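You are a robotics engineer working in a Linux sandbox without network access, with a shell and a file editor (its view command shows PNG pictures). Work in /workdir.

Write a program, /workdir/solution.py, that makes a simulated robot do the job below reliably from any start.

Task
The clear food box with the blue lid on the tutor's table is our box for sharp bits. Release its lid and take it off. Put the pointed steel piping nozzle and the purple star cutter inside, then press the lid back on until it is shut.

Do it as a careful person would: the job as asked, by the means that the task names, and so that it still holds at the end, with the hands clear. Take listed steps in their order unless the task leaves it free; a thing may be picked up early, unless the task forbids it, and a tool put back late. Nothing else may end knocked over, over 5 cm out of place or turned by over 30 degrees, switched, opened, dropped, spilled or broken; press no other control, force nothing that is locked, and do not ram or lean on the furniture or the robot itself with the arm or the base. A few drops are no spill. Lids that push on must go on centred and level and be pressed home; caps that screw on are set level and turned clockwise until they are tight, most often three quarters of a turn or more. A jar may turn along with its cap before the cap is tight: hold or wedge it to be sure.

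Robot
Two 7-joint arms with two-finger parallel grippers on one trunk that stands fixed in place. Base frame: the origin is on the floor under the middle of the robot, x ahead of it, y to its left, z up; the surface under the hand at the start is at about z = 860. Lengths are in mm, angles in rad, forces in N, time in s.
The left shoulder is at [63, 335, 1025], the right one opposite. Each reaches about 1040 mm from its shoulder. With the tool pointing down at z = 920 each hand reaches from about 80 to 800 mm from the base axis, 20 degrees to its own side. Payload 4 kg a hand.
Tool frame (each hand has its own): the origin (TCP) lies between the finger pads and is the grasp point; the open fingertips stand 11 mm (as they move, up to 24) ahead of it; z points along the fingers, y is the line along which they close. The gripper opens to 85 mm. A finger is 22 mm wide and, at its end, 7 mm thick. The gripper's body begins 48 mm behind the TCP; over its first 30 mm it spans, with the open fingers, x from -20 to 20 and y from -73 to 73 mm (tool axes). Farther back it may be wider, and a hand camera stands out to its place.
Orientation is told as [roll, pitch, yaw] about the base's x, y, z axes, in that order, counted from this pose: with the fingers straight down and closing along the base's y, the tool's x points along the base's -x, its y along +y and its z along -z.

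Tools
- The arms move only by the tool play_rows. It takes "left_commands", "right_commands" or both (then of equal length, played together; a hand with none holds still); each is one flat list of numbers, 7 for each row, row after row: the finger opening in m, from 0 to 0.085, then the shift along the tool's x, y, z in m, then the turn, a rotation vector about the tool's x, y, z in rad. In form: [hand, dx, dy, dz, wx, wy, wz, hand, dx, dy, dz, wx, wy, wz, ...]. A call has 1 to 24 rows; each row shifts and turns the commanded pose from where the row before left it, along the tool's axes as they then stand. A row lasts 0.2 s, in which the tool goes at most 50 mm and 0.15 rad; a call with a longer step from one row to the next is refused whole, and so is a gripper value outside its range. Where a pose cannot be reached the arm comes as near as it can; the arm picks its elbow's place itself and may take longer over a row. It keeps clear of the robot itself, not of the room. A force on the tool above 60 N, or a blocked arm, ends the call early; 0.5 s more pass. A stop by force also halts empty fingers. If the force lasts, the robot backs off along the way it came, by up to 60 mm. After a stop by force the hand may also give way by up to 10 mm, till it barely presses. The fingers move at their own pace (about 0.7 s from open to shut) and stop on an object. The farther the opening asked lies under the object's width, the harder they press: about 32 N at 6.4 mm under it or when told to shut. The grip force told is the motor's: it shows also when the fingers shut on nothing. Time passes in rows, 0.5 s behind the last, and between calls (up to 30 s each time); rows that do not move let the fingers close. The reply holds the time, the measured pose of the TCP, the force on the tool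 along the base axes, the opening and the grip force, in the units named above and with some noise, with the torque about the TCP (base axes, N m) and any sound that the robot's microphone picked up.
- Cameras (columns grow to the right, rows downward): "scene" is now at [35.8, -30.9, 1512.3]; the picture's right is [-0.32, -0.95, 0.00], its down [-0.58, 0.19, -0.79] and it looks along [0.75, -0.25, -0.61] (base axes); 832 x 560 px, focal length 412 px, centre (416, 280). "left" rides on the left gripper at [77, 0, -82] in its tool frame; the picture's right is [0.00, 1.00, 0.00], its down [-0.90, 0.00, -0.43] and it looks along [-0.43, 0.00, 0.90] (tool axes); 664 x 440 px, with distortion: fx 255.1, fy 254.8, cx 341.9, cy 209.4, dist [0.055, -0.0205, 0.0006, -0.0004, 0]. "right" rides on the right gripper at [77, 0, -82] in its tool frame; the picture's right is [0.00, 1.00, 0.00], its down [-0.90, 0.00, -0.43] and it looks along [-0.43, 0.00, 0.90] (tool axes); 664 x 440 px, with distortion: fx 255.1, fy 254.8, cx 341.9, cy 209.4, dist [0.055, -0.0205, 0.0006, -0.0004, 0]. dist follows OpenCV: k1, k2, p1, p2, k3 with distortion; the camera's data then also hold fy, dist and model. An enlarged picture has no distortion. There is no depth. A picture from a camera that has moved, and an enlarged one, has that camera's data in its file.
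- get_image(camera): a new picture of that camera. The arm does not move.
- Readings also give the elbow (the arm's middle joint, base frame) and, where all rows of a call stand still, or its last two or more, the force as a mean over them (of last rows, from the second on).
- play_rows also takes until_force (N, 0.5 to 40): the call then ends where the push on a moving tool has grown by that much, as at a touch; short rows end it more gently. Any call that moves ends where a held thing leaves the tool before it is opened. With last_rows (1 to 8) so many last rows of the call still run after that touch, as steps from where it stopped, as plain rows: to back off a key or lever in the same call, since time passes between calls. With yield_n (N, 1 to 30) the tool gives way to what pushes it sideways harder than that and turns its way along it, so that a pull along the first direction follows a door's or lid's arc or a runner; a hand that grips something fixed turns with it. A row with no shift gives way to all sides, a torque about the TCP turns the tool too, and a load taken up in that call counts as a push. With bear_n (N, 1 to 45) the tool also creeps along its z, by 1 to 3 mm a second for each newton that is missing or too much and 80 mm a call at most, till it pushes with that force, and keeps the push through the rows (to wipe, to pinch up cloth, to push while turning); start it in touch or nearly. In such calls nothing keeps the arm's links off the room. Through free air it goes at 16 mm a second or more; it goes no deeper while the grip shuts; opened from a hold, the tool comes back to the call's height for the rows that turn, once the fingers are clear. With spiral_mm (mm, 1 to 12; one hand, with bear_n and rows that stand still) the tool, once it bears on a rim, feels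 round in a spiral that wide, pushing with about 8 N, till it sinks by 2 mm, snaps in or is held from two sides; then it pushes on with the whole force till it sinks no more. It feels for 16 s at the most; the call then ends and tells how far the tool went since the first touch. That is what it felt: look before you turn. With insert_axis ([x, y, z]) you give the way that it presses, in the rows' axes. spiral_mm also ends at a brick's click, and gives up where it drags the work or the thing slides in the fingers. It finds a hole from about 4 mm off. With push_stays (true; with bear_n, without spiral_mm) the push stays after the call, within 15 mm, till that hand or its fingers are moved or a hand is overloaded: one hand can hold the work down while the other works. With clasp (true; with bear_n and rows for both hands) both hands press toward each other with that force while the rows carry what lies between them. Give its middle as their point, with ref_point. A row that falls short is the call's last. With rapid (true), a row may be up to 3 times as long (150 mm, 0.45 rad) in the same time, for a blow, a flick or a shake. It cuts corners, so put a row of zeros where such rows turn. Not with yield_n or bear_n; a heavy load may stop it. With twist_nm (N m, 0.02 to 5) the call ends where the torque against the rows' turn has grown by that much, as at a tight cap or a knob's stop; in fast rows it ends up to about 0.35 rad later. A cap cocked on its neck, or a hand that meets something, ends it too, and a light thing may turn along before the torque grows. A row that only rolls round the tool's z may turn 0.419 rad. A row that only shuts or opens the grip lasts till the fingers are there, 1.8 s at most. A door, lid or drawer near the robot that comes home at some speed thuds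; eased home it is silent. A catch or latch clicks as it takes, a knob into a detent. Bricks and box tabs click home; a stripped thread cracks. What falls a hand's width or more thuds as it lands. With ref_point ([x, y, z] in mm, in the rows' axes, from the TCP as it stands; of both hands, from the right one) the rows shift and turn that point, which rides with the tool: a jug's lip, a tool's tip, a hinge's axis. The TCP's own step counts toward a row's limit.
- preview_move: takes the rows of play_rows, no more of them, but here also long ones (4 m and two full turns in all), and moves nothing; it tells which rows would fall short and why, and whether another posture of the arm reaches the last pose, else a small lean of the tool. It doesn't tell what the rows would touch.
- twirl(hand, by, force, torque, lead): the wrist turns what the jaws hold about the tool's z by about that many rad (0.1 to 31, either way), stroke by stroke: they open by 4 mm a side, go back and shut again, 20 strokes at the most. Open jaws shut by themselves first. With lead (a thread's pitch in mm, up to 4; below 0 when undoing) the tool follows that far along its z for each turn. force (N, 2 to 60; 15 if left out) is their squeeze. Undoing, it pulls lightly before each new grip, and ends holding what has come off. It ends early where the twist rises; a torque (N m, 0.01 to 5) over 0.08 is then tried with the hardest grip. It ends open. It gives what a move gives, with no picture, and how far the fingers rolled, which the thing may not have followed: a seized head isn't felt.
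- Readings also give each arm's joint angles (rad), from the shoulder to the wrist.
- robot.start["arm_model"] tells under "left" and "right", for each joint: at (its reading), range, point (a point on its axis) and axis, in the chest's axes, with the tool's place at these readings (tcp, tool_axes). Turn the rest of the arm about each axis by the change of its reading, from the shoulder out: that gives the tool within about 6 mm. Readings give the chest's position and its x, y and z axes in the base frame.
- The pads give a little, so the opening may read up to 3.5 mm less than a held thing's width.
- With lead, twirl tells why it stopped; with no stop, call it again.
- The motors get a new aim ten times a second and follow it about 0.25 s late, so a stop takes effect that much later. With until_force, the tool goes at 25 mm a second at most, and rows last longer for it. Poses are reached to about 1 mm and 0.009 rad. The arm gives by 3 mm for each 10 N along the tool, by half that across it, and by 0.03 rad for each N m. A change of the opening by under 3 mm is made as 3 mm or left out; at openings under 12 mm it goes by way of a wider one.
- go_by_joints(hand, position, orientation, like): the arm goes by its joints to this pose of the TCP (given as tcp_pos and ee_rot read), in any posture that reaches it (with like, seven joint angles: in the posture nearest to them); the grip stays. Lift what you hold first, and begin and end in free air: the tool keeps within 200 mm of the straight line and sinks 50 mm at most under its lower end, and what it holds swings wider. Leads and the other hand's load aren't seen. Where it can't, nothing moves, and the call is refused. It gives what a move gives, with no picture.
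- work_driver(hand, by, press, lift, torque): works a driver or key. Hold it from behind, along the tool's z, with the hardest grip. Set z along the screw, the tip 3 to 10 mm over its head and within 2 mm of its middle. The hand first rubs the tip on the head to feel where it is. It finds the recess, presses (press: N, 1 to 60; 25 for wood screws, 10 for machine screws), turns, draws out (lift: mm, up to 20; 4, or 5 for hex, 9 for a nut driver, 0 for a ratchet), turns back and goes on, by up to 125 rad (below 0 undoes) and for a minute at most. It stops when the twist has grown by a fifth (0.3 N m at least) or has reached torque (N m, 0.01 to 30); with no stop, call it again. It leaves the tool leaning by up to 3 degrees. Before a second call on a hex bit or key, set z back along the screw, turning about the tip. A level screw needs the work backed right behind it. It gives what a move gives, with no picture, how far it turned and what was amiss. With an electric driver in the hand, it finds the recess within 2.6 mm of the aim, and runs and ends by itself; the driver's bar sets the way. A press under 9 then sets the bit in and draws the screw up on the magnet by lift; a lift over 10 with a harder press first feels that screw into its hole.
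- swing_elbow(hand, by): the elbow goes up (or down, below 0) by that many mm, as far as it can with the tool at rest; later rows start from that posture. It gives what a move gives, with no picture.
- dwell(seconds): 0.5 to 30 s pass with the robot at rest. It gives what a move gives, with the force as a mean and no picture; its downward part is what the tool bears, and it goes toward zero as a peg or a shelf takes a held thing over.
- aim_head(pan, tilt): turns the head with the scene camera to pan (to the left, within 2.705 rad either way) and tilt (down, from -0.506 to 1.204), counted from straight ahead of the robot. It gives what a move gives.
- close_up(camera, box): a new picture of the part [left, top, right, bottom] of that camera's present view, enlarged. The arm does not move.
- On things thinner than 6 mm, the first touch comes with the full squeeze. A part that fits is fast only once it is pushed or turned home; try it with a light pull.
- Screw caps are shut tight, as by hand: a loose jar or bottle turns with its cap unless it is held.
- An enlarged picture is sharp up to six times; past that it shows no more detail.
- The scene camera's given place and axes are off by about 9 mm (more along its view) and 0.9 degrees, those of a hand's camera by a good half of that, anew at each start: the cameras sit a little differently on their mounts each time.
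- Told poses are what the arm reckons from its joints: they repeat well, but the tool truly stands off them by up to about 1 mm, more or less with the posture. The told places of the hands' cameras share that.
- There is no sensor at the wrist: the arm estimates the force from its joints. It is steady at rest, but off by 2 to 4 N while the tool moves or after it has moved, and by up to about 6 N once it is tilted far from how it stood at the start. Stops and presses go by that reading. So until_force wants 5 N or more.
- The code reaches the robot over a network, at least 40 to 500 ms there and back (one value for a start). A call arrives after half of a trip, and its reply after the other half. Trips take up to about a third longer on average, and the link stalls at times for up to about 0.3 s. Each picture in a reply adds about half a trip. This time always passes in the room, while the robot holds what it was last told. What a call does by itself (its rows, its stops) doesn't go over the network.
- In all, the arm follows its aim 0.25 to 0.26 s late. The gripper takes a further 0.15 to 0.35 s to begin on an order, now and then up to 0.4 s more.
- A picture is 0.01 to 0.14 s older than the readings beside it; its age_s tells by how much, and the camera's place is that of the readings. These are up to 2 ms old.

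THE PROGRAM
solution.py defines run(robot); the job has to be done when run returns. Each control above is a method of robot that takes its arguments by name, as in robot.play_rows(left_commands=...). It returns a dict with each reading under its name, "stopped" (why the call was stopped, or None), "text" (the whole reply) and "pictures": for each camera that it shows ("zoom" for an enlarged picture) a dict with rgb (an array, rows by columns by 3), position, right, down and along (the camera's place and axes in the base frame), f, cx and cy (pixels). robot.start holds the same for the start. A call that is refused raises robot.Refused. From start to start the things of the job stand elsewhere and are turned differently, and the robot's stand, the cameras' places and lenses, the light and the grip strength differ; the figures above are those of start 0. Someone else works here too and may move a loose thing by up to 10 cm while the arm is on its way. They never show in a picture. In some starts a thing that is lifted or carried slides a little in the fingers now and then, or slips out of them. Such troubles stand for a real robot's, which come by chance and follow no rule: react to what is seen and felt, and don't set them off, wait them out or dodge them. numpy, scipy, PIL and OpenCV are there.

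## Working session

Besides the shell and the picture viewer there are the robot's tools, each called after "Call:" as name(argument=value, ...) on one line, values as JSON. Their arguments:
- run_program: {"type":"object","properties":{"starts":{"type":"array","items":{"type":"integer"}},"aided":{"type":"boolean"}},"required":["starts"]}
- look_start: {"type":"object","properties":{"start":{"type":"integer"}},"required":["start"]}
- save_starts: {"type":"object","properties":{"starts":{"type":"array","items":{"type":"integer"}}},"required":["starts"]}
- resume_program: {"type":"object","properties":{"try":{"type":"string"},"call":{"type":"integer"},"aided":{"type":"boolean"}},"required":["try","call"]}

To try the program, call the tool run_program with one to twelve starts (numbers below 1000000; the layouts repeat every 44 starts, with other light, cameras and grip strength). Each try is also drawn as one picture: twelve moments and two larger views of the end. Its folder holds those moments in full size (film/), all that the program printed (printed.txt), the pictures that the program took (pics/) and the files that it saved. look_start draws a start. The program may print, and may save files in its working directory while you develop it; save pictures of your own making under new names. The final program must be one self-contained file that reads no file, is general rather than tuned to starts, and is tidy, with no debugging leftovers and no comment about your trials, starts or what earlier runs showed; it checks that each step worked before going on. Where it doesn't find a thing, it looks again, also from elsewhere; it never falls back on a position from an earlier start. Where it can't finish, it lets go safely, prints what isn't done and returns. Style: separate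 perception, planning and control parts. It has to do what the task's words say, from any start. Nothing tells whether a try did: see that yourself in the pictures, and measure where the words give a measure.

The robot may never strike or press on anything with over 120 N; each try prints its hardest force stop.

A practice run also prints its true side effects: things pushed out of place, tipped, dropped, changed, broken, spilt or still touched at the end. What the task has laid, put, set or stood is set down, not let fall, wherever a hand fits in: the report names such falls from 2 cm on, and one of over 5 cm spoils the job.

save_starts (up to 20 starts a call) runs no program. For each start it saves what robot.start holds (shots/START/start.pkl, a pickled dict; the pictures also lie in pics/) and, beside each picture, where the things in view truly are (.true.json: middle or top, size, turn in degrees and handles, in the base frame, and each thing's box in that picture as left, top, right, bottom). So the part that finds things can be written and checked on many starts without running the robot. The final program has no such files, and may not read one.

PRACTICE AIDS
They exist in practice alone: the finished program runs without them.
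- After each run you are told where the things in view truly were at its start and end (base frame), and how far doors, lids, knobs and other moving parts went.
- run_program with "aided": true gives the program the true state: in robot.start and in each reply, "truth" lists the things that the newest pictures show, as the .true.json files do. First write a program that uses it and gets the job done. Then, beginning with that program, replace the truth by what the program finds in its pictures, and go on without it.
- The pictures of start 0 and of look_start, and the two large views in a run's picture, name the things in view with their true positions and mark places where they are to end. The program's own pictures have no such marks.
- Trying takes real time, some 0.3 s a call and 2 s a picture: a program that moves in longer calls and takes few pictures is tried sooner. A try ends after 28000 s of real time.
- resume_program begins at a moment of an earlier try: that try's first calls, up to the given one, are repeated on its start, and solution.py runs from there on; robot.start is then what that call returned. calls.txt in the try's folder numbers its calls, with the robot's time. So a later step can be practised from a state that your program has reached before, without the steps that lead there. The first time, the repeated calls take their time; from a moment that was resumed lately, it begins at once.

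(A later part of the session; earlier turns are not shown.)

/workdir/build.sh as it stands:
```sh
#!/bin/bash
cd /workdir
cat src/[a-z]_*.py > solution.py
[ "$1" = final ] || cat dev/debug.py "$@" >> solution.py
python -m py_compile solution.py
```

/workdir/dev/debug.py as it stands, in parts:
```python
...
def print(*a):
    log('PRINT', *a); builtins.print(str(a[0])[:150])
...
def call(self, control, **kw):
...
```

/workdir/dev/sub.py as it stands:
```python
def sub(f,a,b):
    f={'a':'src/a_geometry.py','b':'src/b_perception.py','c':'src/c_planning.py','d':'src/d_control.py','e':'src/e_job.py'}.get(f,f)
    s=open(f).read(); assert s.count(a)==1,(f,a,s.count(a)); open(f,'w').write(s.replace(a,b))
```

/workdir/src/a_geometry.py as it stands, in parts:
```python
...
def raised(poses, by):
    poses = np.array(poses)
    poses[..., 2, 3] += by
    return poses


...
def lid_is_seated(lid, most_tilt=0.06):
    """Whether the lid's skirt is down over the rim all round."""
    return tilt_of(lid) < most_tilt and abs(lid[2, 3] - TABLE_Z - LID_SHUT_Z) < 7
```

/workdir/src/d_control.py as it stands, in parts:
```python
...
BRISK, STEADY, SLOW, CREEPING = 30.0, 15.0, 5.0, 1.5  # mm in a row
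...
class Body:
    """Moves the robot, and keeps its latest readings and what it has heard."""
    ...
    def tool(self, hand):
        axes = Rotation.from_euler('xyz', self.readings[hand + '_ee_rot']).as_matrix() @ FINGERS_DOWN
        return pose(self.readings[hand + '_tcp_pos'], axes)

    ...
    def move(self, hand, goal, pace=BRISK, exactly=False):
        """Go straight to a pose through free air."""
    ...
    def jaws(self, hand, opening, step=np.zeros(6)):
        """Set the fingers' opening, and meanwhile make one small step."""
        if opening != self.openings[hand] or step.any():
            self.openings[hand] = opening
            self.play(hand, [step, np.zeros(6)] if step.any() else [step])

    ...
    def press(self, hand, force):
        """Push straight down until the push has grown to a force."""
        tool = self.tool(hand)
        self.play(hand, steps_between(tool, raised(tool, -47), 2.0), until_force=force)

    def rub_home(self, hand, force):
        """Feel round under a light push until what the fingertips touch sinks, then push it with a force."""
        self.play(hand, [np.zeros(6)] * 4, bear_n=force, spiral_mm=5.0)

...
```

```bash
cd /workdir; sed -n 330,640p src/b_perception.py
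```

```text
        scores = band_scores(chart, FLANGE, FLANGE_WIDTH, step, yaw)
        if scores.max() > best[1]:
            best = guess @ upright(*places.reshape(-1, 3)[scores.argmax()], yaw), scores.max()
    return best


def spot_stars(view, scene, least, count=1):
    """The places that look most like the star. From straight above only its thin rim is purple."""
    purple = cv2.dilate(star_colour(view) * off_cake(view, scene), np.ones((3, 3)))
    scores = patch_scores(view, purple, scene.table, STAR_HEIGHT / 2, (27,) * 3, [(-27, -2), (10, 22)], 2.0)
    return peaks(scores, scene.table, 2.0, least, count)


def fit_star(view, rough, shape):
    """Turn a shape until it covers the purple blob near a rough pose best, then fit its outline."""
    around = view.mask([cuboid([-45, 45], [-45, 45], [0, 40])], rough)
    contours = cv2.findContours((star_colour(view) * around > 0.4).astype(np.uint8),
                                cv2.RETR_EXTERNAL, cv2.CHAIN_APPROX_SIMPLE)[0]
    blob = cv2.drawContours(np.zeros_like(around), contours, -1, 1.0, cv2.FILLED)
    middle = at_height(view.ray(centroid(blob)), rough[2, 3] + np.vstack(shape)[:, 2].mean())
    guesses = [upright(*middle[:2], rough[2, 3], yaw) for yaw in np.radians(np.arange(0, 180, 6))]
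    guess = min(guesses, key=lambda T: np.abs(view.mask(shape, T) - blob).sum())
    purple = 100 * np.clip(view.blue, 0, 0.35) * ramp(view.red, -0.2, -0.08)
    return fit_outline(view, purple, partial(outline_samples, view, shape, spacing=1.5), guess, ON_A_LEVEL, 4.0)


def spot_icings(view, scene, least, count=1):
    """The rays to what looks most like the pink icing on the nozzle."""
    pink = icing_colour(view) * off_cake(view, scene)
    scores = patch_scores(view, pink, scene.table, 22, (8,) * 3, [(-8, 0), (14, 24)], 2.0)
    return [view.ray(icing_middle(view, place)) for place in peaks(scores, scene.table, 2.0, least, count)]


def icing_middle(view, place):
    """The middle of the icing's outline.

    Bright light leaves only a trace of its colour; a trace that is dim is its reflection in the table.
    """
    near, around = (view.mask([cuboid([-half, half], [-half, half], [8, 36])], place) > 0 for half in (18, 30))
    light, red, blue = (cv2.GaussianBlur(image, (0, 0), 1) - np.median(image[around])
                        for image in (view.rgb[..., 0], view.red, view.blue))
    pink = near & (red > np.where(light > 0, 0.04, 0.12)) & (blue > -0.02)
    count, patches, facts, _ = cv2.connectedComponentsWithStats(np.uint8(pink))
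    if count == 1:
        return view.project(place[:3, 3] + ICING_Z * UP)
    areas = facts[1:, cv2.CC_STAT_AREA]
    outline = cv2.convexHull(cv2.findNonZero(np.uint8(np.r_[False, areas > 0.1 * areas.max()][patches])))
    return centroid(cv2.fillConvexPoly(np.zeros(patches.shape, np.float32), outline, 1.0))


def lying_nozzle(view, icing):
    """The pose of a nozzle on its side: the steel cone runs from the icing where the picture is busy."""
    grey = np.log(view.rgb.mean(-1) + 15)
    scale = view.f / np.linalg.norm(view.pose[:3, 3] - icing)
    busy = np.abs(grey - cv2.GaussianBlur(grey, (0, 0), 4 * scale)) * (1 - icing_colour(view))
    cone = filled((-14, 4), (-8, 8), (10, 10), 1.0)
    under = icing - LYING_ICING_Z * UP
    poses = [upright(*under, yaw) @ shift(x=-LYING_ICING_X) for yaw in np.radians(np.arange(0, 360, 4))]
    scores = np.array([view.sample(busy, apply(T, cone)[None]).mean() for T in poses])
    weights = np.maximum(scores - 0.7 * scores.max(), 0) * [T[:3, 0] @ poses[scores.argmax()][:3, 0] > 0.6
                                                            for T in poses]
    x, y, _ = weights @ np.array(poses)[:, :3, 0]
    return upright(*under, np.arctan2(y, x)) @ shift(x=-LYING_ICING_X)


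def at_height(ray, z):
    origin, direction = ray
    return origin + direction * (z - origin[2]) / direction[2]


def meeting_point(rays):
    """The point nearest to all rays, and how far it lies from the farthest."""
    across = [np.eye(3) - np.outer(direction, direction) for _, direction in rays]
    point = np.linalg.lstsq(sum(across), sum(a @ ray[0] for a, ray in zip(across, rays)), rcond=None)[0]
    return point, max(np.linalg.norm(a @ (point - ray[0])) for a, ray in zip(across, rays))


def solve_mount(sightings, lid, lid_spread, mount_spread, pixel_spread=1.0):
    """How a camera truly sits on its mount, from its sightings of the shut lid.

    Returns the mount's correction, the lid's pose and the misfit in pixels.
    """
    spread = np.r_[mount_spread, lid_spread, np.tile([0.3] * 3 + [0.002] * 3, len(sightings))]

    def unpack(values):
        values = values * spread
        return nudge(values[:6]), lid @ upright(*values[6:8], 0, values[8]), values[9:].reshape(-1, 6)

    def misfits(values, wobbly=True):
        mount, lid_pose, wobbles = unpack(values)
        errors = []
        for sighting, wobble in zip(sightings, wobbles):
            same_way = sighting.pose[:3, 0] @ lid[:3, 0] > 0
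            camera = sighting.view.told @ mount @ nudge(wobble * wobbly)
            local = apply(inverse(camera) @ lid_pose @ turn(z=0 if same_way else np.pi), sighting.points)
            errors.append(((sighting.view.pixels(local) - sighting.pixels) * sighting.normals).sum(1))
        return np.concatenate(errors)

    best = least_squares(lambda values: np.r_[misfits(values) / pixel_spread, values], np.zeros(len(spread))).x
    return *unpack(best)[:2], np.sqrt(np.mean(misfits(best, wobbly=False) ** 2))


class Eyes:
    """Takes pictures and finds the things in them: roughly in a wide one, then in an enlarged one."""

    def __init__(self, body, scene):
        self.body, self.scene = body, scene
        self.mounts = {camera: np.eye(4) for camera in ('scene', *HANDS)}

    def look(self, camera):
        picture = self.body.call('get_image', camera=camera)['pictures'][camera]
        return View(camera, picture, self.mounts[camera], self.scene.table)

    def enlarge(self, view, T, half_sizes):
        """A close-up of a block around a pose."""
        pixels = view.project(apply(T, cuboid(*[(-half, half) for half in half_sizes])))
        low, high = pixels.min(0), pixels.max(0)
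        half = view.size * np.clip(((high - low) / view.size).max() / 2, 1 / 12, 1 / 2)
        if half[0] > 0.4 * view.size[0]:
            return view
        middle = np.clip((low + high) / 2, half, view.size - half)
        box = [int(round(edge)) for edge in (*(middle - half), *(middle + half))]
        picture = self.body.call('close_up', camera=view.camera, box=box)['pictures']['zoom']
        return View(view.camera, picture, self.mounts[view.camera], self.scene.table)

    def lid(self, view, z, freedom):
        """A sighting of the lid, whose skirt is about z over the table, or None."""
        guesses = [T for T in (self.scene.lid, spot_lid(view, self.scene, z)) if T is not None]
        if not guesses:
            return None
        blue = lid_colour(view) * off_cake(view, self.scene) + 0.05
        rough = max((fit_lid(view, guess, freedom) for guess in guesses),
                    key=lambda fit: fit.support * (blue * view.mask(LID_SHAPE, fit.pose)).sum()).pose
        sighting = fit_lid(self.enlarge(view, raised(rough, 5), (105, 65, 15)), rough, freedom)
        plausible = -25 < sighting.pose[2, 3] - TABLE_Z < 110 and tilt_of(sighting.pose) < 0.9
        return sighting if plausible and sighting.support > 0.5 else None

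    def box(self, view, last):
        """The pose of the open box, where it last was unless it shows better nearby, or None."""
        around = self.enlarge(view, raised(last, RIM_Z), (200, 170, 0))
        here, here_score = spot_box(around, last, 6, 0.06, 1.0)
        there, there_score = spot_box(around, last, 120, 0.7, 1.0)
        if there_score > max(0.29, 1.2 * here_score):
            here = there
        elif here_score < 0.22:
            return None
        return spot_box(self.enlarge(view, raised(here, RIM_Z), (94, 58, 0)), here, 3, 0.035, 0.25)[0]

    def star(self, view, ground_along):
        """The pose of the star and whether it is tipped, or None. ground_along tells what it rests on."""
        for rough in spot_stars(view, self.scene, 0.03, 3):
            near = self.enlarge(view, raised(rough, 20), (45, 45, 20))
            for place in spot_stars(near, self.scene, 0.08):
                ray = near.ray(near.project(place[:3, 3] + STAR_HEIGHT / 2 * UP))
                ground = TABLE_Z + ground_along(ray)
                place = upright(*at_height(ray, ground + STAR_HEIGHT / 2)[:2], ground)
                flat, tipped = (fit_star(near, place, shape) for shape in (STAR_SHAPE, TIPPED_STAR_SHAPE))
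                best = max(flat, tipped, key=lambda sighting: sighting.support)
                if best.support > 0.4:
                    return best.pose, best is tipped
        return None

    def icing(self, view):
        """A close-up of the nozzle and the ray to its icing, or None."""
        doubtful = None
        for rough in spot_icings(view, self.scene, 0.05, 3):
            near = self.enlarge(view, pose(at_height(rough, TABLE_Z + 22)), (42, 42, 10))
            for ray in spot_icings(near, self.scene, 0.55):
                return near, ray
            for ray in spot_icings(near, self.scene, 0.33):
                doubtful = doubtful or (near, ray)
        return doubtful


class Tracker:
    """Keeps the scene up to date from what is seen and heard."""

    def __init__(self, body, eyes, scene):
        self.body, self.eyes, self.scene = body, eyes, scene
        self.unmeasured = [*HANDS, 'scene']
        self.icing_rays = []

    @property
    def lid_shut(self):
        """The lid starts shut; it pops whenever it lets go and snaps whenever it shuts."""
        return [sound for sound in ['snap', *self.body.sounds] if sound in ('pop', 'snap')][-1] == 'snap'

    def measure_hand_camera(self, hand, sightings):
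        """Set a hand's camera right, and with it the lid's pose, from several sightings of the shut lid.

        One sighting that does not agree with the others is left out.
        """
        if None in sightings:
            raise Trouble(f'the {hand} hand does not see the lid')
        solve = partial(solve_mount, lid=levelled(sightings[-1].pose, LID_SHUT_Z),
                        lid_spread=[30, 30, 0.2], mount_spread=[6, 6, 8] + [0.01] * 3)
        mount, lid, misfit = solve(sightings)
        if misfit > 0.8:
            mount, lid, misfit = min(map(solve, itertools.combinations(sightings, len(sightings) - 1)),
                                     key=lambda solution: solution[2])
        if misfit > 2:
            raise Trouble(f'the views of the {hand} hand do not agree')
        self.eyes.mounts[hand] = mount
        self.scene.lid, self.scene.box = lid, levelled(lid, 0)
        self.unmeasured.remove(hand)

    def measure_head_camera(self, sighting):
        """Set the head's camera right, so that it sees the shut lid where the hands do."""
        if sighting is not None:
            self.eyes.mounts['scene'] = solve_mount([sighting], self.scene.lid, [0.3, 0.3, 0.003],
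                                                    [7, 7, 11] + [0.01] * 3, 15.0)[0]
        self.unmeasured.remove('scene')

    def locate_bystanders(self, view):
        """Note the things that have no part in the job and are to be kept clear of."""
        for name, finder in [('cake', find_cake), ('cookie', find_cookie)]:
            found = finder(view, self.scene.table)
            if found is not None:
                setattr(self.scene, name, found)

    def locate(self, name, view):
        """Look for a thing in a picture and note its pose. Returns whether it was seen."""
        finders = dict(lid=self.lid_pose, box=self.box_pose, star=self.star_pose, nozzle=self.nozzle_pose)
        found = finders[name](view)
        if found is None:
            return False
        last = getattr(self.scene, name)
        if last is not None and name != 'nozzle':
            flat_star = name == 'star' and name not in self.scene.tipped
            found = turned_like(found, last, 5 if flat_star else 2)
        if name == 'box':
            for bit in self.scene.boxed:
                setattr(self.scene, bit, found @ inverse(last) @ getattr(self.scene, bit))
        setattr(self.scene, name, found)
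        if name == 'lid' and (self.lid_shut or lid_is_seated(found)):
            self.scene.box = levelled(found, 0)
        return True

    def check_boxed(self, name, view):
        """Count a sharp bit as boxed if a hand's look from above shows it on the box's floor."""
        self.scene.boxed |= {name}
        self.icing_rays = []
        self.locate('box', view)
        if not (self.locate(name, view) and over_box(self.scene, getattr(self.scene, name), 5)):
            self.scene.boxed -= {name}

    def lid_pose(self, view):
        """A lid that is shut, or lies on the table, is level at a known height; else it may lie anyhow."""
        if self.lid_shut:
            trusted = view.camera in HANDS and not self.unmeasured
            sighting = self.eyes.lid(view, LID_SHUT_Z, ON_A_LEVEL if trusted else ANYHOW)
            return sighting and on_level(sighting, LID_SHUT_Z)
        sighting = self.eyes.lid(view, np.clip(self.scene.lid[2, 3] - TABLE_Z, 20, 50), ANYHOW)
        if sighting and lid_is_parked(replace(self.scene, lid=sighting.pose)):
            return on_level(sighting, LID_PARKED_Z)
        return sighting and sighting.pose

    def box_pose(self, view):
        """The head sees the clear box less well than the hands; it only tells if the box was moved."""
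        found = self.eyes.box(view, self.scene.box)
        if found is not None and view.camera == 'scene':
            distance, angle = apart(found, self.scene.box)
            return self.scene.box if distance < 8 and angle < 0.1 else found
        return found

    def ground_along(self, name, ray):
        """How high over the table the ground is on which a sharp bit is seen along a ray."""
        on_lid = LID_PARKED_Z + LID_DISH_Z
        if lid_is_parked(self.scene) and over_lid(self.scene, pose(at_height(ray, TABLE_Z + on_lid + 10)), -4):
            return on_lid
        return BOX_FLOOR_Z * (name in self.scene.boxed)

    def star_pose(self, view):
        seen = self.eyes.star(view, partial(self.ground_along, 'star'))
        if seen is None:
            return None
        self.note_tipped('star', seen[1])
        return seen[0]

    def note_tipped(self, name, tipped):
        self.scene.tipped = self.scene.tipped | {name} if tipped else self.scene.tipped - {name}

    def nozzle_pose(self, view):
        """Two looks from one hand tell the icing's height, and so whether the nozzle stands or lies."""
        seen = self.eyes.icing(view)
        if seen is None:
            return None
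        near, ray = seen
        floor = TABLE_Z + self.ground_along('nozzle', ray)
        self.icing_rays = [*self.icing_rays, ray][-2:] if view.camera in HANDS else []
        if len(self.icing_rays) == 2:
            icing, miss = meeting_point(self.icing_rays)
            if miss < 2.5 and 0 < icing[2] - floor < ICING_Z + 10:
                self.note_tipped('nozzle', icing[2] - floor < (ICING_Z + LYING_ICING_Z) / 2)
        if 'nozzle' in self.scene.tipped:
            return lying_nozzle(near, at_height(ray, floor + LYING_ICING_Z))
        return upright(*at_height(ray, floor + ICING_Z)[:2], floor)

    def lid_in_hand(self, hand, grip):
        """The tool's pose in the frame of the lid that it holds. Glare can feign a slight turn of it."""
        view, guess = self.eyes.look(hand), self.body.tool(hand) @ inverse(grip)
        sighting = fit_lid(view, guess, ANYHOW)
        if abs(yaw_of(inverse(guess) @ sighting.pose)) < 0.055:
            sighting = fit_lid(view, guess, UNTURNED)
        if sighting.support < 0.3:
            raise Trouble('the lid is not seen in the hand')
        return inverse(sighting.pose) @ self.body.tool(hand)
```

```bash
cd /workdir; grep -l "until_force': 5.0.*snap" runs/*/log.txt; for f in $(grep -l "until_force': 5.0.*snap" runs/*/log.txt | tail -4); do echo $f; grep -B4 -A4 "until_force': 5.0.*snap" $f | cut -c1-330; done; echo; grep -h "until_force': 34" runs/05[4-9]*/log.txt | cut -c1-330 | tail -12
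```

```text
runs/039_start95/log.txt
runs/051_start123/log.txt
runs/060_start88888/log.txt
runs/039_start95/log.txt
 349.2       fit lid [1.0, 1.0, 1.0]
 349.2  =  lid left (671.1 31.8 912.2 y-89.8 t0.9)  truth ([670.0, 31.0, 921.0], 90.0, 0, 349)
 353.1    #198 play l 1  [644.0, 52.3, 1049.2] [0.004, 0.298, 2.441] F [1.9, 1.8, 0.2] M [-0.21, 0.32, -0.07] gap 0.0  
 355.0    #199 play l 6  [667.8, 36.4, 967.5] [0.016, 0.279, 2.452] F [0.8, 0.2, 2.1] M [0.05, 0.18, 0.04] gap 0.0  
 359.1    #200 play l 17 {'until_force': 5.0} [667.2, 36.4, 951.3] [0.014, 0.285, 2.451] F [0.4, 1.9, 1.0] M [-0.11, 0.16, -0.05] gap 0.0 STOP stopped in row 17 (left hand): the force on the tool changed by as much as was asked; the  ['heard: snap']
 360.8    #201 play l 6 {'until_force': 5.0} [666.9, 36.5, 951.3] [0.01, 0.285, 2.451] F [1.6, 1.6, 1.2] M [-0.11, 0.29, -0.07] gap 0.0 STOP stopped in row 5 (left hand): the force on the tool changed by as much as was asked; the c 
 364.8    #202 play l 24 {'until_force': 34.0} [667.6, 36.4, 951.1] [0.004, 0.286, 2.448] F [1.9, 0.0, 3.9] M [0.19, 0.45, -0.07] gap 0.0 STOP stopped in row 16 (left hand): the force on the tool changed by as much as was asked; the  
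 366.3    #203 play l 4  [667.2, 36.9, 969.9] [0.009, 0.281, 2.449] F [2.7, 1.6, -0.6] M [-0.2, 0.3, -0.1] gap 0.0  
 368.2    #204 play l 6  [650.6, 52.8, 1050.4] [0.014, 0.276, 2.45] F [3.1, 1.0, -0.2] M [-0.15, 0.48, -0.16] gap 0.0  
runs/051_start123/log.txt
 416.0    #225 play l 2  [573.0, -184.9, 940.8] [-0.962, -0.002, 1.829] F [1.5, 0.3, -5.1] M [-0.23, 0.63, -0.52] gap 20.4  
 416.0 PRINT Trouble: the lid has not let go.
 416.0 >> let_go #225
 417.8    #226 play l 24 {'until_force': 5.0} [573.4, -186.0, 930.0] [-0.972, 0.002, 1.833] F [-0.8, -0.3, 4.6] M [0.0, 0.37, -0.19] gap 20.4 STOP stopped in row 6 (left hand): the force on the tool changed by as much as was asked; the c 
 419.1    #227 play l 24 {'until_force': 5.0} [573.0, -185.7, 928.7] [-0.972, 0.0, 1.833] F [0.4, 0.1, 3.1] M [-0.04, 0.28, -0.05] gap 20.4 STOP stopped in row 3 (left hand): the force on the tool changed by as much as was asked; the c ['heard: snap']
 420.4    #228 play l 1  [572.5, -185.9, 929.4] [-0.972, 0.0, 1.833] F [-0.4, 0.5, 2.7] M [-0.34, 0.34, -0.05] gap 29.2  
 424.0    #229 play l 14  [521.2, -199.8, 966.4] [-0.965, -0.002, 1.831] F [0.6, -0.2, 2.5] M [-0.09, 0.47, -0.17] gap 29.2  
 425.3    #230 play l 3  [521.4, -199.7, 995.3] [-0.965, 0.0, 1.831] F [0.0, 0.6, 3.1] M [-0.29, 0.48, -0.25] gap 29.2  
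 426.5    #231 play r 24 {'until_force': 5.0} [641.9, -233.4, 882.8] [0.01, 1.047, -1.361] F [0.2, -2.5, 0.6] M [-0.15, 0.1, 0.17] gap 77.2 STOP stopped in row 2 (right hand): the force on the tool changed by as much as was asked; the  
runs/060_start88888/log.txt
 918.8       fit lid [1.0, 1.0, 1.0]
 918.8  =  lid left (741.4 125.4 911.9 y-92.1 t1.0)  truth ([741.0, 127.0, 921.0], 88.0, 0, 919)
 922.3    #468 play l 1  [717.1, 134.5, 1056.5] [0.003, 0.3, 2.796] F [-0.1, -3.8, -0.3] M [0.44, -0.13, 0.17] gap 0.0  
 925.3    #469 play l 7  [736.1, 126.8, 968.2] [0.0, 0.281, 2.794] F [-0.7, -1.5, 0.5] M [0.14, -0.1, 0.08] gap 0.0  
 929.1    #470 play l 24 {'until_force': 5.0} [736.2, 127.0, 951.2] [0.004, 0.272, 2.796] F [0.1, -1.8, 3.3] M [0.28, 0.0, 0.12] gap 0.0 STOP stopped in row 15 (left hand): the force on the tool changed by as much as was asked; the  ['heard: snap']
 930.9    #471 play l 13 {'until_force': 5.0} [736.1, 127.0, 951.2] [0.004, 0.272, 2.796] F [-0.4, -1.5, 2.6] M [0.24, -0.07, 0.1] gap 0.0 STOP stopped in row 5 (left hand): the force on the tool changed by as much as was asked; the c 
 932.6    #472 play l 4  [735.6, 127.4, 967.8] [0.009, 0.283, 2.798] F [-0.5, -1.0, -1.1] M [0.04, -0.22, 0.0] gap 0.0  
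 934.7    #473 play l 6  [726.5, 131.6, 1048.7] [0.0, 0.281, 2.785] F [-0.7, -0.1, -0.1] M [-0.07, -0.23, 0.01] gap 0.0  
 937.8    #474 go_b l 0  [578.4, 436.0, 1236.9] [-0.01, 0.363, -2.981] F [-1.8, -2.3, 2.4] M [0.35, -0.26, 0.2] gap 0.0  

 350.9    #189 play l 24 {'until_force': 34.0} [687.1, 112.3, 950.0] [0.012, 0.297, 2.784] F [-1.5, -0.6, 3.5] M [0.28, 0.03, 0.06] gap 0.0 STOP stopped in row 16 (left hand): the force on the tool changed by as much as was asked; the  ['heard: snap']
```

```bash
cd /workdir; cat > /tmp/ed.py <<'EOF'
from sub import sub
sub('e', '''        self.touch_lid(plan)
        if not lid_is_seated(scene.lid, 0.04):
            body.rub_home(plan.hand, 34.0)
        if not self.tracker.lid_shut:
''', '''        if lid_is_seated(scene.lid, 0.04):
            self.poise_over_lid(plan)
        else:
            self.touch_lid(plan)
            body.rub_home(plan.hand, 34.0)
        if not self.tracker.lid_shut:
''')
sub('e', '''    def touch_lid(self, plan):
        self.body.jaws(plan.hand, 0)
        self.body.move(plan.hand, plan.poses[1], STEADY)
''', '''    def poise_over_lid(self, plan):
        self.body.jaws(plan.hand, 0)
        self.body.move(plan.hand, plan.poses[1], STEADY)

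    def touch_lid(self, plan):
        self.poise_over_lid(plan)
''')
sub('d', '''raised(tool, -47), 2.0), until_force=force)''', '''raised(tool, -64), 2.7), until_force=force)''')
EOF
./py /tmp/ed.py; cat > /tmp/x.py <<'EOF'
def _run(robot):
    b=Body(robot); b.openings['left']=0
    b.press('left',34.0); b.move('left',raised(b.tool('left'),100),STEADY)
    r=b.call('get_image',camera='left'); print(str(_truth)); print(str(b.sounds))
EOF
./build.sh /tmp/x.py; grep -n "^46[5-9]\|^47[0-2]" runs/060_start88888/calls.txt | cut -c1-200; head -3 runs/060_start88888/calls.txt | cut -c1-200
```

```text
465:465 918.8 s go_by_joints
466:466 919.1 s get_image
467:467 919.9 s close_up
468:468 922.3 s play_rows
469:469 925.3 s play_rows
470:470 929.1 s play_rows
471:471 930.9 s play_rows
472:472 932.6 s play_rows
1 4.6 s go_by_joints
2 9.3 s go_by_joints
3 13.9 s go_by_joints
```

Call:
resume_program(try="060_start88888", call=469, aided=true)

```text
start 88888: the program ran to its end; ended at 933 s after 3 calls; force stops 0; side effects: food box was pushed out of place; picture: runs/062_start88888/film.png
truly, at the start (base frame, mm): food box middle [680.0, 126.0, 890.0], turned 90.0 degrees; used piping nozzle middle [549.0, 104.0, 881.0], turned 86.0 degrees; star cookie cutter middle [606.0, -107.0, 870.0], turned 13.0 degrees; right tutor socket switch middle [322.0, 127.0, 931.0], turned to -7.0 degrees (shut -7.0, open 7.0); left tutor socket switch middle [322.0, 83.0, 931.0], turned to -7.0 degrees (shut -7.0, open 7.0); plain cookie middle [460.0, -24.0, 864.0], turned 90.0 degrees; lid middle [680.0, 126.0, 919.0], turned 90.0 degrees
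truly, at the end (base frame, mm): food box middle [744.0, 126.0, 890.0], turned 88.0 degrees; star cookie cutter middle [745.0, 119.0, 874.0], turned 71.0 degrees; lid middle [744.0, 126.0, 919.0], turned 88.0 degrees; plain cookie middle [460.0, -24.0, 864.0], turned 90.0 degrees; two-tier marbled cake middle [575.0, 485.0, 991.0], turned 90.0 degrees; right tutor socket switch middle [322.0, 127.0, 931.0], turned to -7.0 degrees (shut -7.0, open 7.0); left tutor socket switch middle [322.0, 83.0, 931.0], turned to -7.0 degrees (shut -7.0, open 7.0)
truly, parts that move: right tutor socket switch turns from -7 (shut) to 7 (open) degrees: -7 at the start, -7 to -7 on the way, -7 at the end; left tutor socket switch turns from -7 (shut) to 7 (open) degrees: -7 at the start, -7 to -7 on the way, -7 at the end
{'box': ([744.0, 126.0, 890.0], 88.0, 0, 932), 'nozzle': ([746.0, 178.0, 885.0], 95.0, 0, 932), 'star': ([745.0, 119.0, 874.0], 71.0, 0, 932), 'lid': 
['snap']
```

```bash
cd /workdir; ./build.sh final; rm -rf src_bak_063; cp -r src src_bak_063; awk 'length>115' solution.py | wc -l; python -m pyflakes solution.py 2>/dev/null | head
```

```text
0
```

Call:
run_program(starts=[2000,2001,2002,2003,2004,2005,2006,2007,2008,2009,2010,2011])

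```text
start 2000: the program ran to its end; ended at 431 s after 218 calls; force stops 0; side effects: none; picture: runs/063_start2000/film.png
truly, at the start (base frame, mm): food box middle [628.0, -20.0, 890.0], turned 90.0 degrees; used piping nozzle middle [472.0, -6.0, 881.0], turned 147.0 degrees; star cookie cutter middle [706.0, -222.0, 870.0], turned -162.0 degrees; right tutor socket switch middle [322.0, 77.0, 931.0], turned to -7.0 degrees (shut -7.0, open 7.0); left tutor socket switch middle [322.0, 33.0, 931.0], turned to -7.0 degrees (shut -7.0, open 7.0); plain cookie middle [408.0, -170.0, 864.0], turned 90.0 degrees; lid middle [628.0, -20.0, 919.0], turned 90.0 degrees; two-tier marbled cake middle [575.0, 435.0, 991.0], turned 90.0 degrees
truly, at the end (base frame, mm): food box middle [636.0, -15.0, 890.0], turned 89.0 degrees; used piping nozzle middle [633.0, -63.0, 885.0], turned 137.0 degrees; star cookie cutter middle [636.0, 1.0, 874.0], turned 178.0 degrees; two-tier marbled cake middle [575.0, 435.0, 991.0], turned 90.0 degrees
truly, parts that move: right tutor socket switch turns from -7 (shut) to 7 (open) degrees: -7 at the start, -7 to -7 on the way, -7 at the end; left tutor socket switch turns from -7 (shut) to 7 (open) degrees: -7 at the start, -7 to -7 on the way, -7 at the end
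Done: both sharp bits are in the shut box.

start 2001: the program ran to its end; ended at 421 s after 218 calls; force stops 0; side effects: none; picture: runs/063_start2001/film.png
truly, at the start (base frame, mm): food box middle [630.0, -132.0, 890.0], turned 90.0 degrees; used piping nozzle middle [446.0, -94.0, 881.0], turned -98.0 degrees; star cookie cutter middle [742.0, -339.0, 870.0], turned -89.0 degrees; lid middle [630.0, -132.0, 919.0], turned 90.0 degrees; left tutor socket switch middle [272.0, 33.0, 931.0], turned to -7.0 degrees (shut -7.0, open 7.0); right tutor socket switch middle [272.0, 77.0, 931.0], turned to -7.0 degrees (shut -7.0, open 7.0); plain cookie middle [410.0, -282.0, 864.0], turned 90.0 degrees; two-tier marbled cake middle [525.0, 435.0, 991.0], turned 90.0 degrees
truly, at the end (base frame, mm): food box middle [634.0, -130.0, 890.0], turned 90.0 degrees; used piping nozzle middle [635.0, -80.0, 885.0], turned -111.0 degrees; star cookie cutter middle [636.0, -139.0, 874.0], turned -64.0 degrees; two-tier marbled cake middle [525.0, 435.0, 991.0], turned 90.0 degrees
truly, parts that move: left tutor socket switch turns from -7 (shut) to 7 (open) degrees: -7 at the start, -7 to -7 on the way, -7 at the end; right tutor socket switch turns from -7 (shut) to 7 (open) degrees: -7 at the start, -7 to -7 on the way, -7 at the end
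Trouble: the left hand lost what it held.
Done: both sharp bits are in the shut box.

start 2002: the program ran to its end; ended at 354 s after 193 calls; force stops 0; side effects: none; picture: runs/063_start2002/film.png
truly, at the start (base frame, mm): food box middle [578.0, 30.0, 890.0], turned 90.0 degrees; used piping nozzle middle [670.0, 297.0, 881.0], turned -29.0 degrees; star cookie cutter middle [355.0, -286.0, 870.0], turned 18.0 degrees; right tutor socket switch middle [272.0, 127.0, 931.0], turned to -7.0 degrees (shut -7.0, open 7.0); left tutor socket switch middle [272.0, 83.0, 931.0], turned to -7.0 degrees (shut -7.0, open 7.0); plain cookie middle [358.0, -120.0, 864.0], turned 90.0 degrees; lid middle [578.0, 30.0, 919.0], turned 90.0 degrees; two-tier marbled cake middle [525.0, 485.0, 991.0], turned 90.0 degrees
truly, at the end (base frame, mm): food box middle [588.0, 34.0, 890.0], turned 90.0 degrees; used piping nozzle middle [587.0, -17.0, 885.0], turned -39.0 degrees; star cookie cutter middle [591.0, 51.0, 874.0], turned 36.0 degrees; two-tier marbled cake middle [525.0, 485.0, 991.0], turned 90.0 degrees
truly, parts that move: right tutor socket switch turns from -7 (shut) to 7 (open) degrees: -7 at the start, -7 to -7 on the way, -7 at the end; left tutor socket switch turns from -7 (shut) to 7 (open) degrees: -7 at the start, -7 to -7 on the way, -7 at the end
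Done: both sharp bits are in the shut box.

start 2003: the program ran to its end; ended at 336 s after 188 calls; force stops 0; side effects: none; picture: runs/063_start2003/film.png
truly, at the start (base frame, mm): food box middle [630.0, -192.0, 890.0], turned 90.0 degrees; used piping nozzle middle [630.0, 155.0, 881.0], turned 149.0 degrees; star cookie cutter middle [598.0, -426.0, 870.0], turned 63.0 degrees; right tutor socket switch middle [272.0, 77.0, 931.0], turned to -7.0 degrees (shut -7.0, open 7.0); left tutor socket switch middle [272.0, 33.0, 931.0], turned to -7.0 degrees (shut -7.0, open 7.0); plain cookie middle [410.0, -342.0, 864.0], turned 90.0 degrees; lid middle [630.0, -192.0, 919.0], turned 90.0 degrees; two-tier marbled cake middle [525.0, 435.0, 991.0], turned 90.0 degrees
truly, at the end (base frame, mm): food box middle [640.0, -196.0, 890.0], turned 89.0 degrees; used piping nozzle middle [641.0, -145.0, 885.0], turned 178.0 degrees; star cookie cutter middle [643.0, -208.0, 874.0], turned 58.0 degrees; two-tier marbled cake middle [525.0, 435.0, 991.0], turned 90.0 degrees; plain cookie middle [410.0, -342.0, 864.0], turned 90.0 degrees
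truly, parts that move: right tutor socket switch turns from -7 (shut) to 7 (open) degrees: -7 at the start, -7 to -7 on the way, -7 at the end; left tutor socket switch turns from -7 (shut) to 7 (open) degrees: -7 at the start, -7 to -7 on the way, -7 at the end
Done: both sharp bits are in the shut box.

start 2004: the program ran to its end; ended at 356 s after 197 calls; force stops 0; side effects: none; picture: runs/063_start2004/film.png
truly, at the start (base frame, mm): food box middle [662.0, 80.0, 890.0], turned 90.0 degrees; used piping nozzle middle [486.0, 224.0, 881.0], turned -143.0 degrees; star cookie cutter middle [734.0, -235.0, 870.0], turned 28.0 degrees; right tutor socket switch middle [272.0, 177.0, 931.0], turned to -7.0 degrees (shut -7.0, open 7.0); left tutor socket switch middle [272.0, 133.0, 931.0], turned to -7.0 degrees (shut -7.0, open 7.0); plain cookie middle [442.0, -70.0, 864.0], turned 90.0 degrees; lid middle [662.0, 80.0, 919.0], turned 90.0 degrees
truly, at the end (base frame, mm): food box middle [671.0, 81.0, 890.0], turned 90.0 degrees; used piping nozzle middle [672.0, 132.0, 885.0], turned -134.0 degrees; star cookie cutter middle [673.0, 75.0, 874.0], turned 6.0 degrees; two-tier marbled cake middle [525.0, 535.0, 991.0], turned 90.0 degrees
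truly, parts that move: right tutor socket switch turns from -7 (shut) to 7 (open) degrees: -7 at the start, -7 to -7 on the way, -7 at the end; left tutor socket switch turns from -7 (shut) to 7 (open) degrees: -7 at the start, -7 to -7 on the way, -7 at the end
Done: both sharp bits are in the shut box.

start 2005: the program ran to its end; ended at 345 s after 190 calls; force stops 0; side effects: none; picture: runs/063_start2005/film.png
truly, at the start (base frame, mm): food box middle [630.0, -128.0, 890.0], turned 90.0 degrees; used piping nozzle middle [575.0, 98.0, 881.0], turned -176.0 degrees; star cookie cutter middle [519.0, -232.0, 870.0], turned -38.0 degrees; right tutor socket switch middle [272.0, 77.0, 931.0], turned to -7.0 degrees (shut -7.0, open 7.0); left tutor socket switch middle [272.0, 33.0, 931.0], turned to -7.0 degrees (shut -7.0, open 7.0); plain cookie middle [410.0, -278.0, 864.0], turned 90.0 degrees; lid middle [630.0, -128.0, 919.0], turned 90.0 degrees
truly, at the end (base frame, mm): food box middle [639.0, -128.0, 890.0], turned 89.0 degrees; used piping nozzle middle [639.0, -75.0, 885.0], turned -160.0 degrees; star cookie cutter middle [641.0, -146.0, 874.0], turned -36.0 degrees; two-tier marbled cake middle [525.0, 435.0, 991.0], turned 90.0 degrees
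truly, parts that move: right tutor socket switch turns from -7 (shut) to 7 (open) degrees: -7 at the start, -7 to -7 on the way, -7 at the end; left tutor socket switch turns from -7 (shut) to 7 (open) degrees: -7 at the start, -7 to -7 on the way, -7 at the end
Done: both sharp bits are in the shut box.

start 2006: the program ran to its end; ended at 325 s after 191 calls; force stops 0; side effects: none; picture: runs/063_start2006/film.png
truly, at the start (base frame, mm): food box middle [590.0, -20.0, 890.0], turned 90.0 degrees; used piping nozzle middle [500.0, 176.0, 881.0], turned -174.0 degrees; star cookie cutter middle [562.0, -327.0, 870.0], turned -102.0 degrees; right tutor socket switch middle [272.0, 77.0, 931.0], turned to -7.0 degrees (shut -7.0, open 7.0); plain cookie middle [370.0, -170.0, 864.0], turned 90.0 degrees; left tutor socket switch middle [272.0, 33.0, 931.0], turned to -7.0 degrees (shut -7.0, open 7.0); lid middle [590.0, -20.0, 919.0], turned 90.0 degrees; two-tier marbled cake middle [525.0, 435.0, 991.0], turned 90.0 degrees
truly, at the end (base frame, mm): food box middle [598.0, -20.0, 890.0], turned 89.0 degrees; used piping nozzle middle [598.0, 31.0, 885.0], turned -164.0 degrees; star cookie cutter middle [598.0, -39.0, 874.0], turned -109.0 degrees; two-tier marbled cake middle [525.0, 435.0, 991.0], turned 90.0 degrees
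truly, parts that move: right tutor socket switch turns from -7 (shut) to 7 (open) degrees: -7 at the start, -7 to -7 on the way, -7 at the end; left tutor socket switch turns from -7 (shut) to 7 (open) degrees: -7 at the start, -7 to -7 on the way, -7 at the end
Done: both sharp bits are in the shut box.

start 2007: the program ran to its end; ended at 338 s after 191 calls; force stops 0; side effects: none; picture: runs/063_start2007/film.png
truly, at the start (base frame, mm): food box middle [680.0, -162.0, 890.0], turned 90.0 degrees; used piping nozzle middle [696.0, -20.0, 881.0], turned 172.0 degrees; star cookie cutter middle [572.0, -187.0, 870.0], turned 59.0 degrees; right tutor socket switch middle [322.0, 77.0, 931.0], turned to -7.0 degrees (shut -7.0, open 7.0); left tutor socket switch middle [322.0, 33.0, 931.0], turned to -7.0 degrees (shut -7.0, open 7.0); plain cookie middle [460.0, -312.0, 864.0], turned 90.0 degrees; lid middle [680.0, -162.0, 919.0], turned 90.0 degrees; two-tier marbled cake middle [575.0, 435.0, 991.0], turned 90.0 degrees
truly, at the end (base frame, mm): food box middle [688.0, -166.0, 890.0], turned 89.0 degrees; used piping nozzle middle [689.0, -115.0, 885.0], turned -159.0 degrees; star cookie cutter middle [693.0, -180.0, 874.0], turned 42.0 degrees; two-tier marbled cake middle [575.0, 435.0, 991.0], turned 90.0 degrees
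truly, parts that move: right tutor socket switch turns from -7 (shut) to 7 (open) degrees: -7 at the start, -7 to -7 on the way, -7 at the end; left tutor socket switch turns from -7 (shut) to 7 (open) degrees: -7 at the start, -7 to -7 on the way, -7 at the end
Done: both sharp bits are in the shut box.

start 2008: the program ran to its end; ended at 1445 s after 720 calls; force stops 0; side effects: food box was pushed out of place; picture: runs/063_start2008/film.png
truly, at the start (base frame, mm): food box middle [630.0, -178.0, 890.0], turned 90.0 degrees; used piping nozzle middle [479.0, 168.0, 881.0], turned 133.0 degrees; star cookie cutter middle [736.0, -301.0, 870.0], turned -52.0 degrees; right tutor socket switch middle [272.0, 77.0, 931.0], turned to -7.0 degrees (shut -7.0, open 7.0); left tutor socket switch middle [272.0, 33.0, 931.0], turned to -7.0 degrees (shut -7.0, open 7.0); plain cookie middle [410.0, -328.0, 864.0], turned 90.0 degrees; lid middle [630.0, -178.0, 919.0], turned 90.0 degrees; two-tier marbled cake middle [525.0, 435.0, 991.0], turned 90.0 degrees
truly, at the end (base frame, mm): food box middle [657.0, -198.0, 890.0], turned 124.0 degrees; used piping nozzle middle [618.0, -156.0, 885.0], turned -167.0 degrees; lid middle [643.0, -208.0, 925.0], turned 124.0 degrees; left tutor socket switch middle [272.0, 33.0, 931.0], turned to -7.0 degrees (shut -7.0, open 7.0); plain cookie middle [410.0, -328.0, 864.0], turned 90.0 degrees; right tutor socket switch middle [272.0, 77.0, 931.0], turned to -7.0 degrees (shut -7.0, open 7.0)
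truly, parts that move: right tutor socket switch turns from -7 (shut) to 7 (open) degrees: -7 at the start, -7 to -7 on the way, -7 at the end; left tutor socket switch turns from -7 (shut) to 7 (open) degrees: -7 at the start, -7 to -7 on the way, -7 at the end
Trouble: the right fingers shut to 0 mm instead of 76.
Trouble: the left fingers shut to 0 mm instead of 76.
Trouble: the left fingers shut to 0 mm instead of 76.
Trouble: the left fingers shut to 0 mm instead of 76.
Trouble: the left fingers shut to 0 mm instead of 76.
Trouble: the right fingers shut to 0 mm instead of 76.
Trouble: the left fingers shut to 0 mm instead of 76.
Trouble: the right fingers shut to 0 mm instead of 76.
Trouble: the left fingers shut to 0 mm instead of 76.
Trouble: the right fingers shut to 0 mm instead of 76.
Trouble: the left fingers shut to 0 mm instead of 76.
Trouble: the right fingers shut to 0 mm instead of 76.
Trouble: the left fingers shut to 0 mm instead of 76.
Trouble: the right fingers shut to 0 mm instead of 76.
Trouble: the left fingers shut to 0 mm instead of 76.
Trouble: the right fingers shut to 0 mm instead of 76.
Trouble: the left fingers shut to 0 mm instead of 76.
Trouble: the right fingers shut to 0 mm instead of 76.
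Trouble: the left fingers shut to 0 mm instead of 76.
Trouble: the right fingers shut to 0 mm instead of 76.
Trouble: the right fingers shut to 0 mm instead of 76.
Trouble: the left fingers shut to 0 mm instead of 76.
Trouble: the right fingers shut to 0 mm instead of 76.
Trouble: the left fingers shut to 0 mm instead of 76.
Not done: the lid is not shut.

start 2009: the program ran to its end; ended at 351 s after 192 calls; force stops 0; side effects: none; picture: runs/063_start2009/film.png
truly, at the start (base frame, mm): food box middle [630.0, 21.0, 890.0], turned 90.0 degrees; used piping nozzle middle [786.0, 307.0, 881.0], turned -30.0 degrees; star cookie cutter middle [524.0, -251.0, 870.0], turned 48.0 degrees; plain cookie middle [410.0, -129.0, 864.0], turned 90.0 degrees; right tutor socket switch middle [272.0, 177.0, 931.0], turned to -7.0 degrees (shut -7.0, open 7.0); left tutor socket switch middle [272.0, 133.0, 931.0], turned to -7.0 degrees (shut -7.0, open 7.0); lid middle [630.0, 21.0, 919.0], turned 90.0 degrees; two-tier marbled cake middle [525.0, 535.0, 991.0], turned 90.0 degrees
truly, at the end (base frame, mm): food box middle [638.0, 23.0, 890.0], turned 88.0 degrees; used piping nozzle middle [636.0, -28.0, 885.0], turned -117.0 degrees; star cookie cutter middle [637.0, 31.0, 874.0], turned 71.0 degrees; two-tier marbled cake middle [525.0, 535.0, 991.0], turned 90.0 degrees
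truly, parts that move: right tutor socket switch turns from -7 (shut) to 7 (open) degrees: -7 at the start, -7 to -7 on the way, -7 at the end; left tutor socket switch turns from -7 (shut) to 7 (open) degrees: -7 at the start, -7 to -7 on the way, -7 at the end
Done: both sharp bits are in the shut box.

start 2010: the program ran to its end; ended at 355 s after 192 calls; force stops 0; side effects: none; picture: runs/063_start2010/film.png
truly, at the start (base frame, mm): food box middle [596.0, -20.0, 890.0], turned 90.0 degrees; used piping nozzle middle [403.0, 251.0, 881.0], turned 33.0 degrees; star cookie cutter middle [531.0, -420.0, 870.0], turned 87.0 degrees; right tutor socket switch middle [272.0, 77.0, 931.0], turned to -7.0 degrees (shut -7.0, open 7.0); left tutor socket switch middle [272.0, 33.0, 931.0], turned to -7.0 degrees (shut -7.0, open 7.0); plain cookie middle [376.0, -170.0, 864.0], turned 90.0 degrees; lid middle [596.0, -20.0, 919.0], turned 90.0 degrees; two-tier marbled cake middle [525.0, 435.0, 991.0], turned 90.0 degrees
truly, at the end (base frame, mm): food box middle [606.0, -19.0, 890.0], turned 91.0 degrees; used piping nozzle middle [605.0, 32.0, 885.0], turned 23.0 degrees; star cookie cutter middle [607.0, -33.0, 874.0], turned 110.0 degrees; two-tier marbled cake middle [525.0, 435.0, 991.0], turned 90.0 degrees
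truly, parts that move: right tutor socket switch turns from -7 (shut) to 7 (open) degrees: -7 at the start, -7 to -7 on the way, -7 at the end; left tutor socket switch turns from -7 (shut) to 7 (open) degrees: -7 at the start, -7 to -7 on the way, -7 at the end
Done: both sharp bits are in the shut box.

start 2011: the program ran to its end; ended at 333 s after 194 calls; force stops 0; side effects: none; picture: runs/063_start2011/film.png
truly, at the start (base frame, mm): food box middle [630.0, -139.0, 890.0], turned 90.0 degrees; used piping nozzle middle [408.0, 162.0, 881.0], turned 145.0 degrees; star cookie cutter middle [438.0, -371.0, 870.0], turned -72.0 degrees; left tutor socket switch middle [272.0, 83.0, 931.0], turned to -7.0 degrees (shut -7.0, open 7.0); right tutor socket switch middle [272.0, 127.0, 931.0], turned to -7.0 degrees (shut -7.0, open 7.0); plain cookie middle [410.0, -289.0, 864.0], turned 90.0 degrees; lid middle [630.0, -139.0, 919.0], turned 90.0 degrees
truly, at the end (base frame, mm): food box middle [638.0, -143.0, 890.0], turned 88.0 degrees; used piping nozzle middle [637.0, -94.0, 885.0], turned 134.0 degrees; star cookie cutter middle [638.0, -158.0, 874.0], turned -44.0 degrees; two-tier marbled cake middle [525.0, 485.0, 991.0], turned 90.0 degrees
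truly, parts that move: left tutor socket switch turns from -7 (shut) to 7 (open) degrees: -7 at the start, -7 to -7 on the way, -7 at the end; right tutor socket switch turns from -7 (shut) to 7 (open) degrees: -7 at the start, -7 to -7 on the way, -7 at the end
Done: both sharp bits are in the shut box.
```

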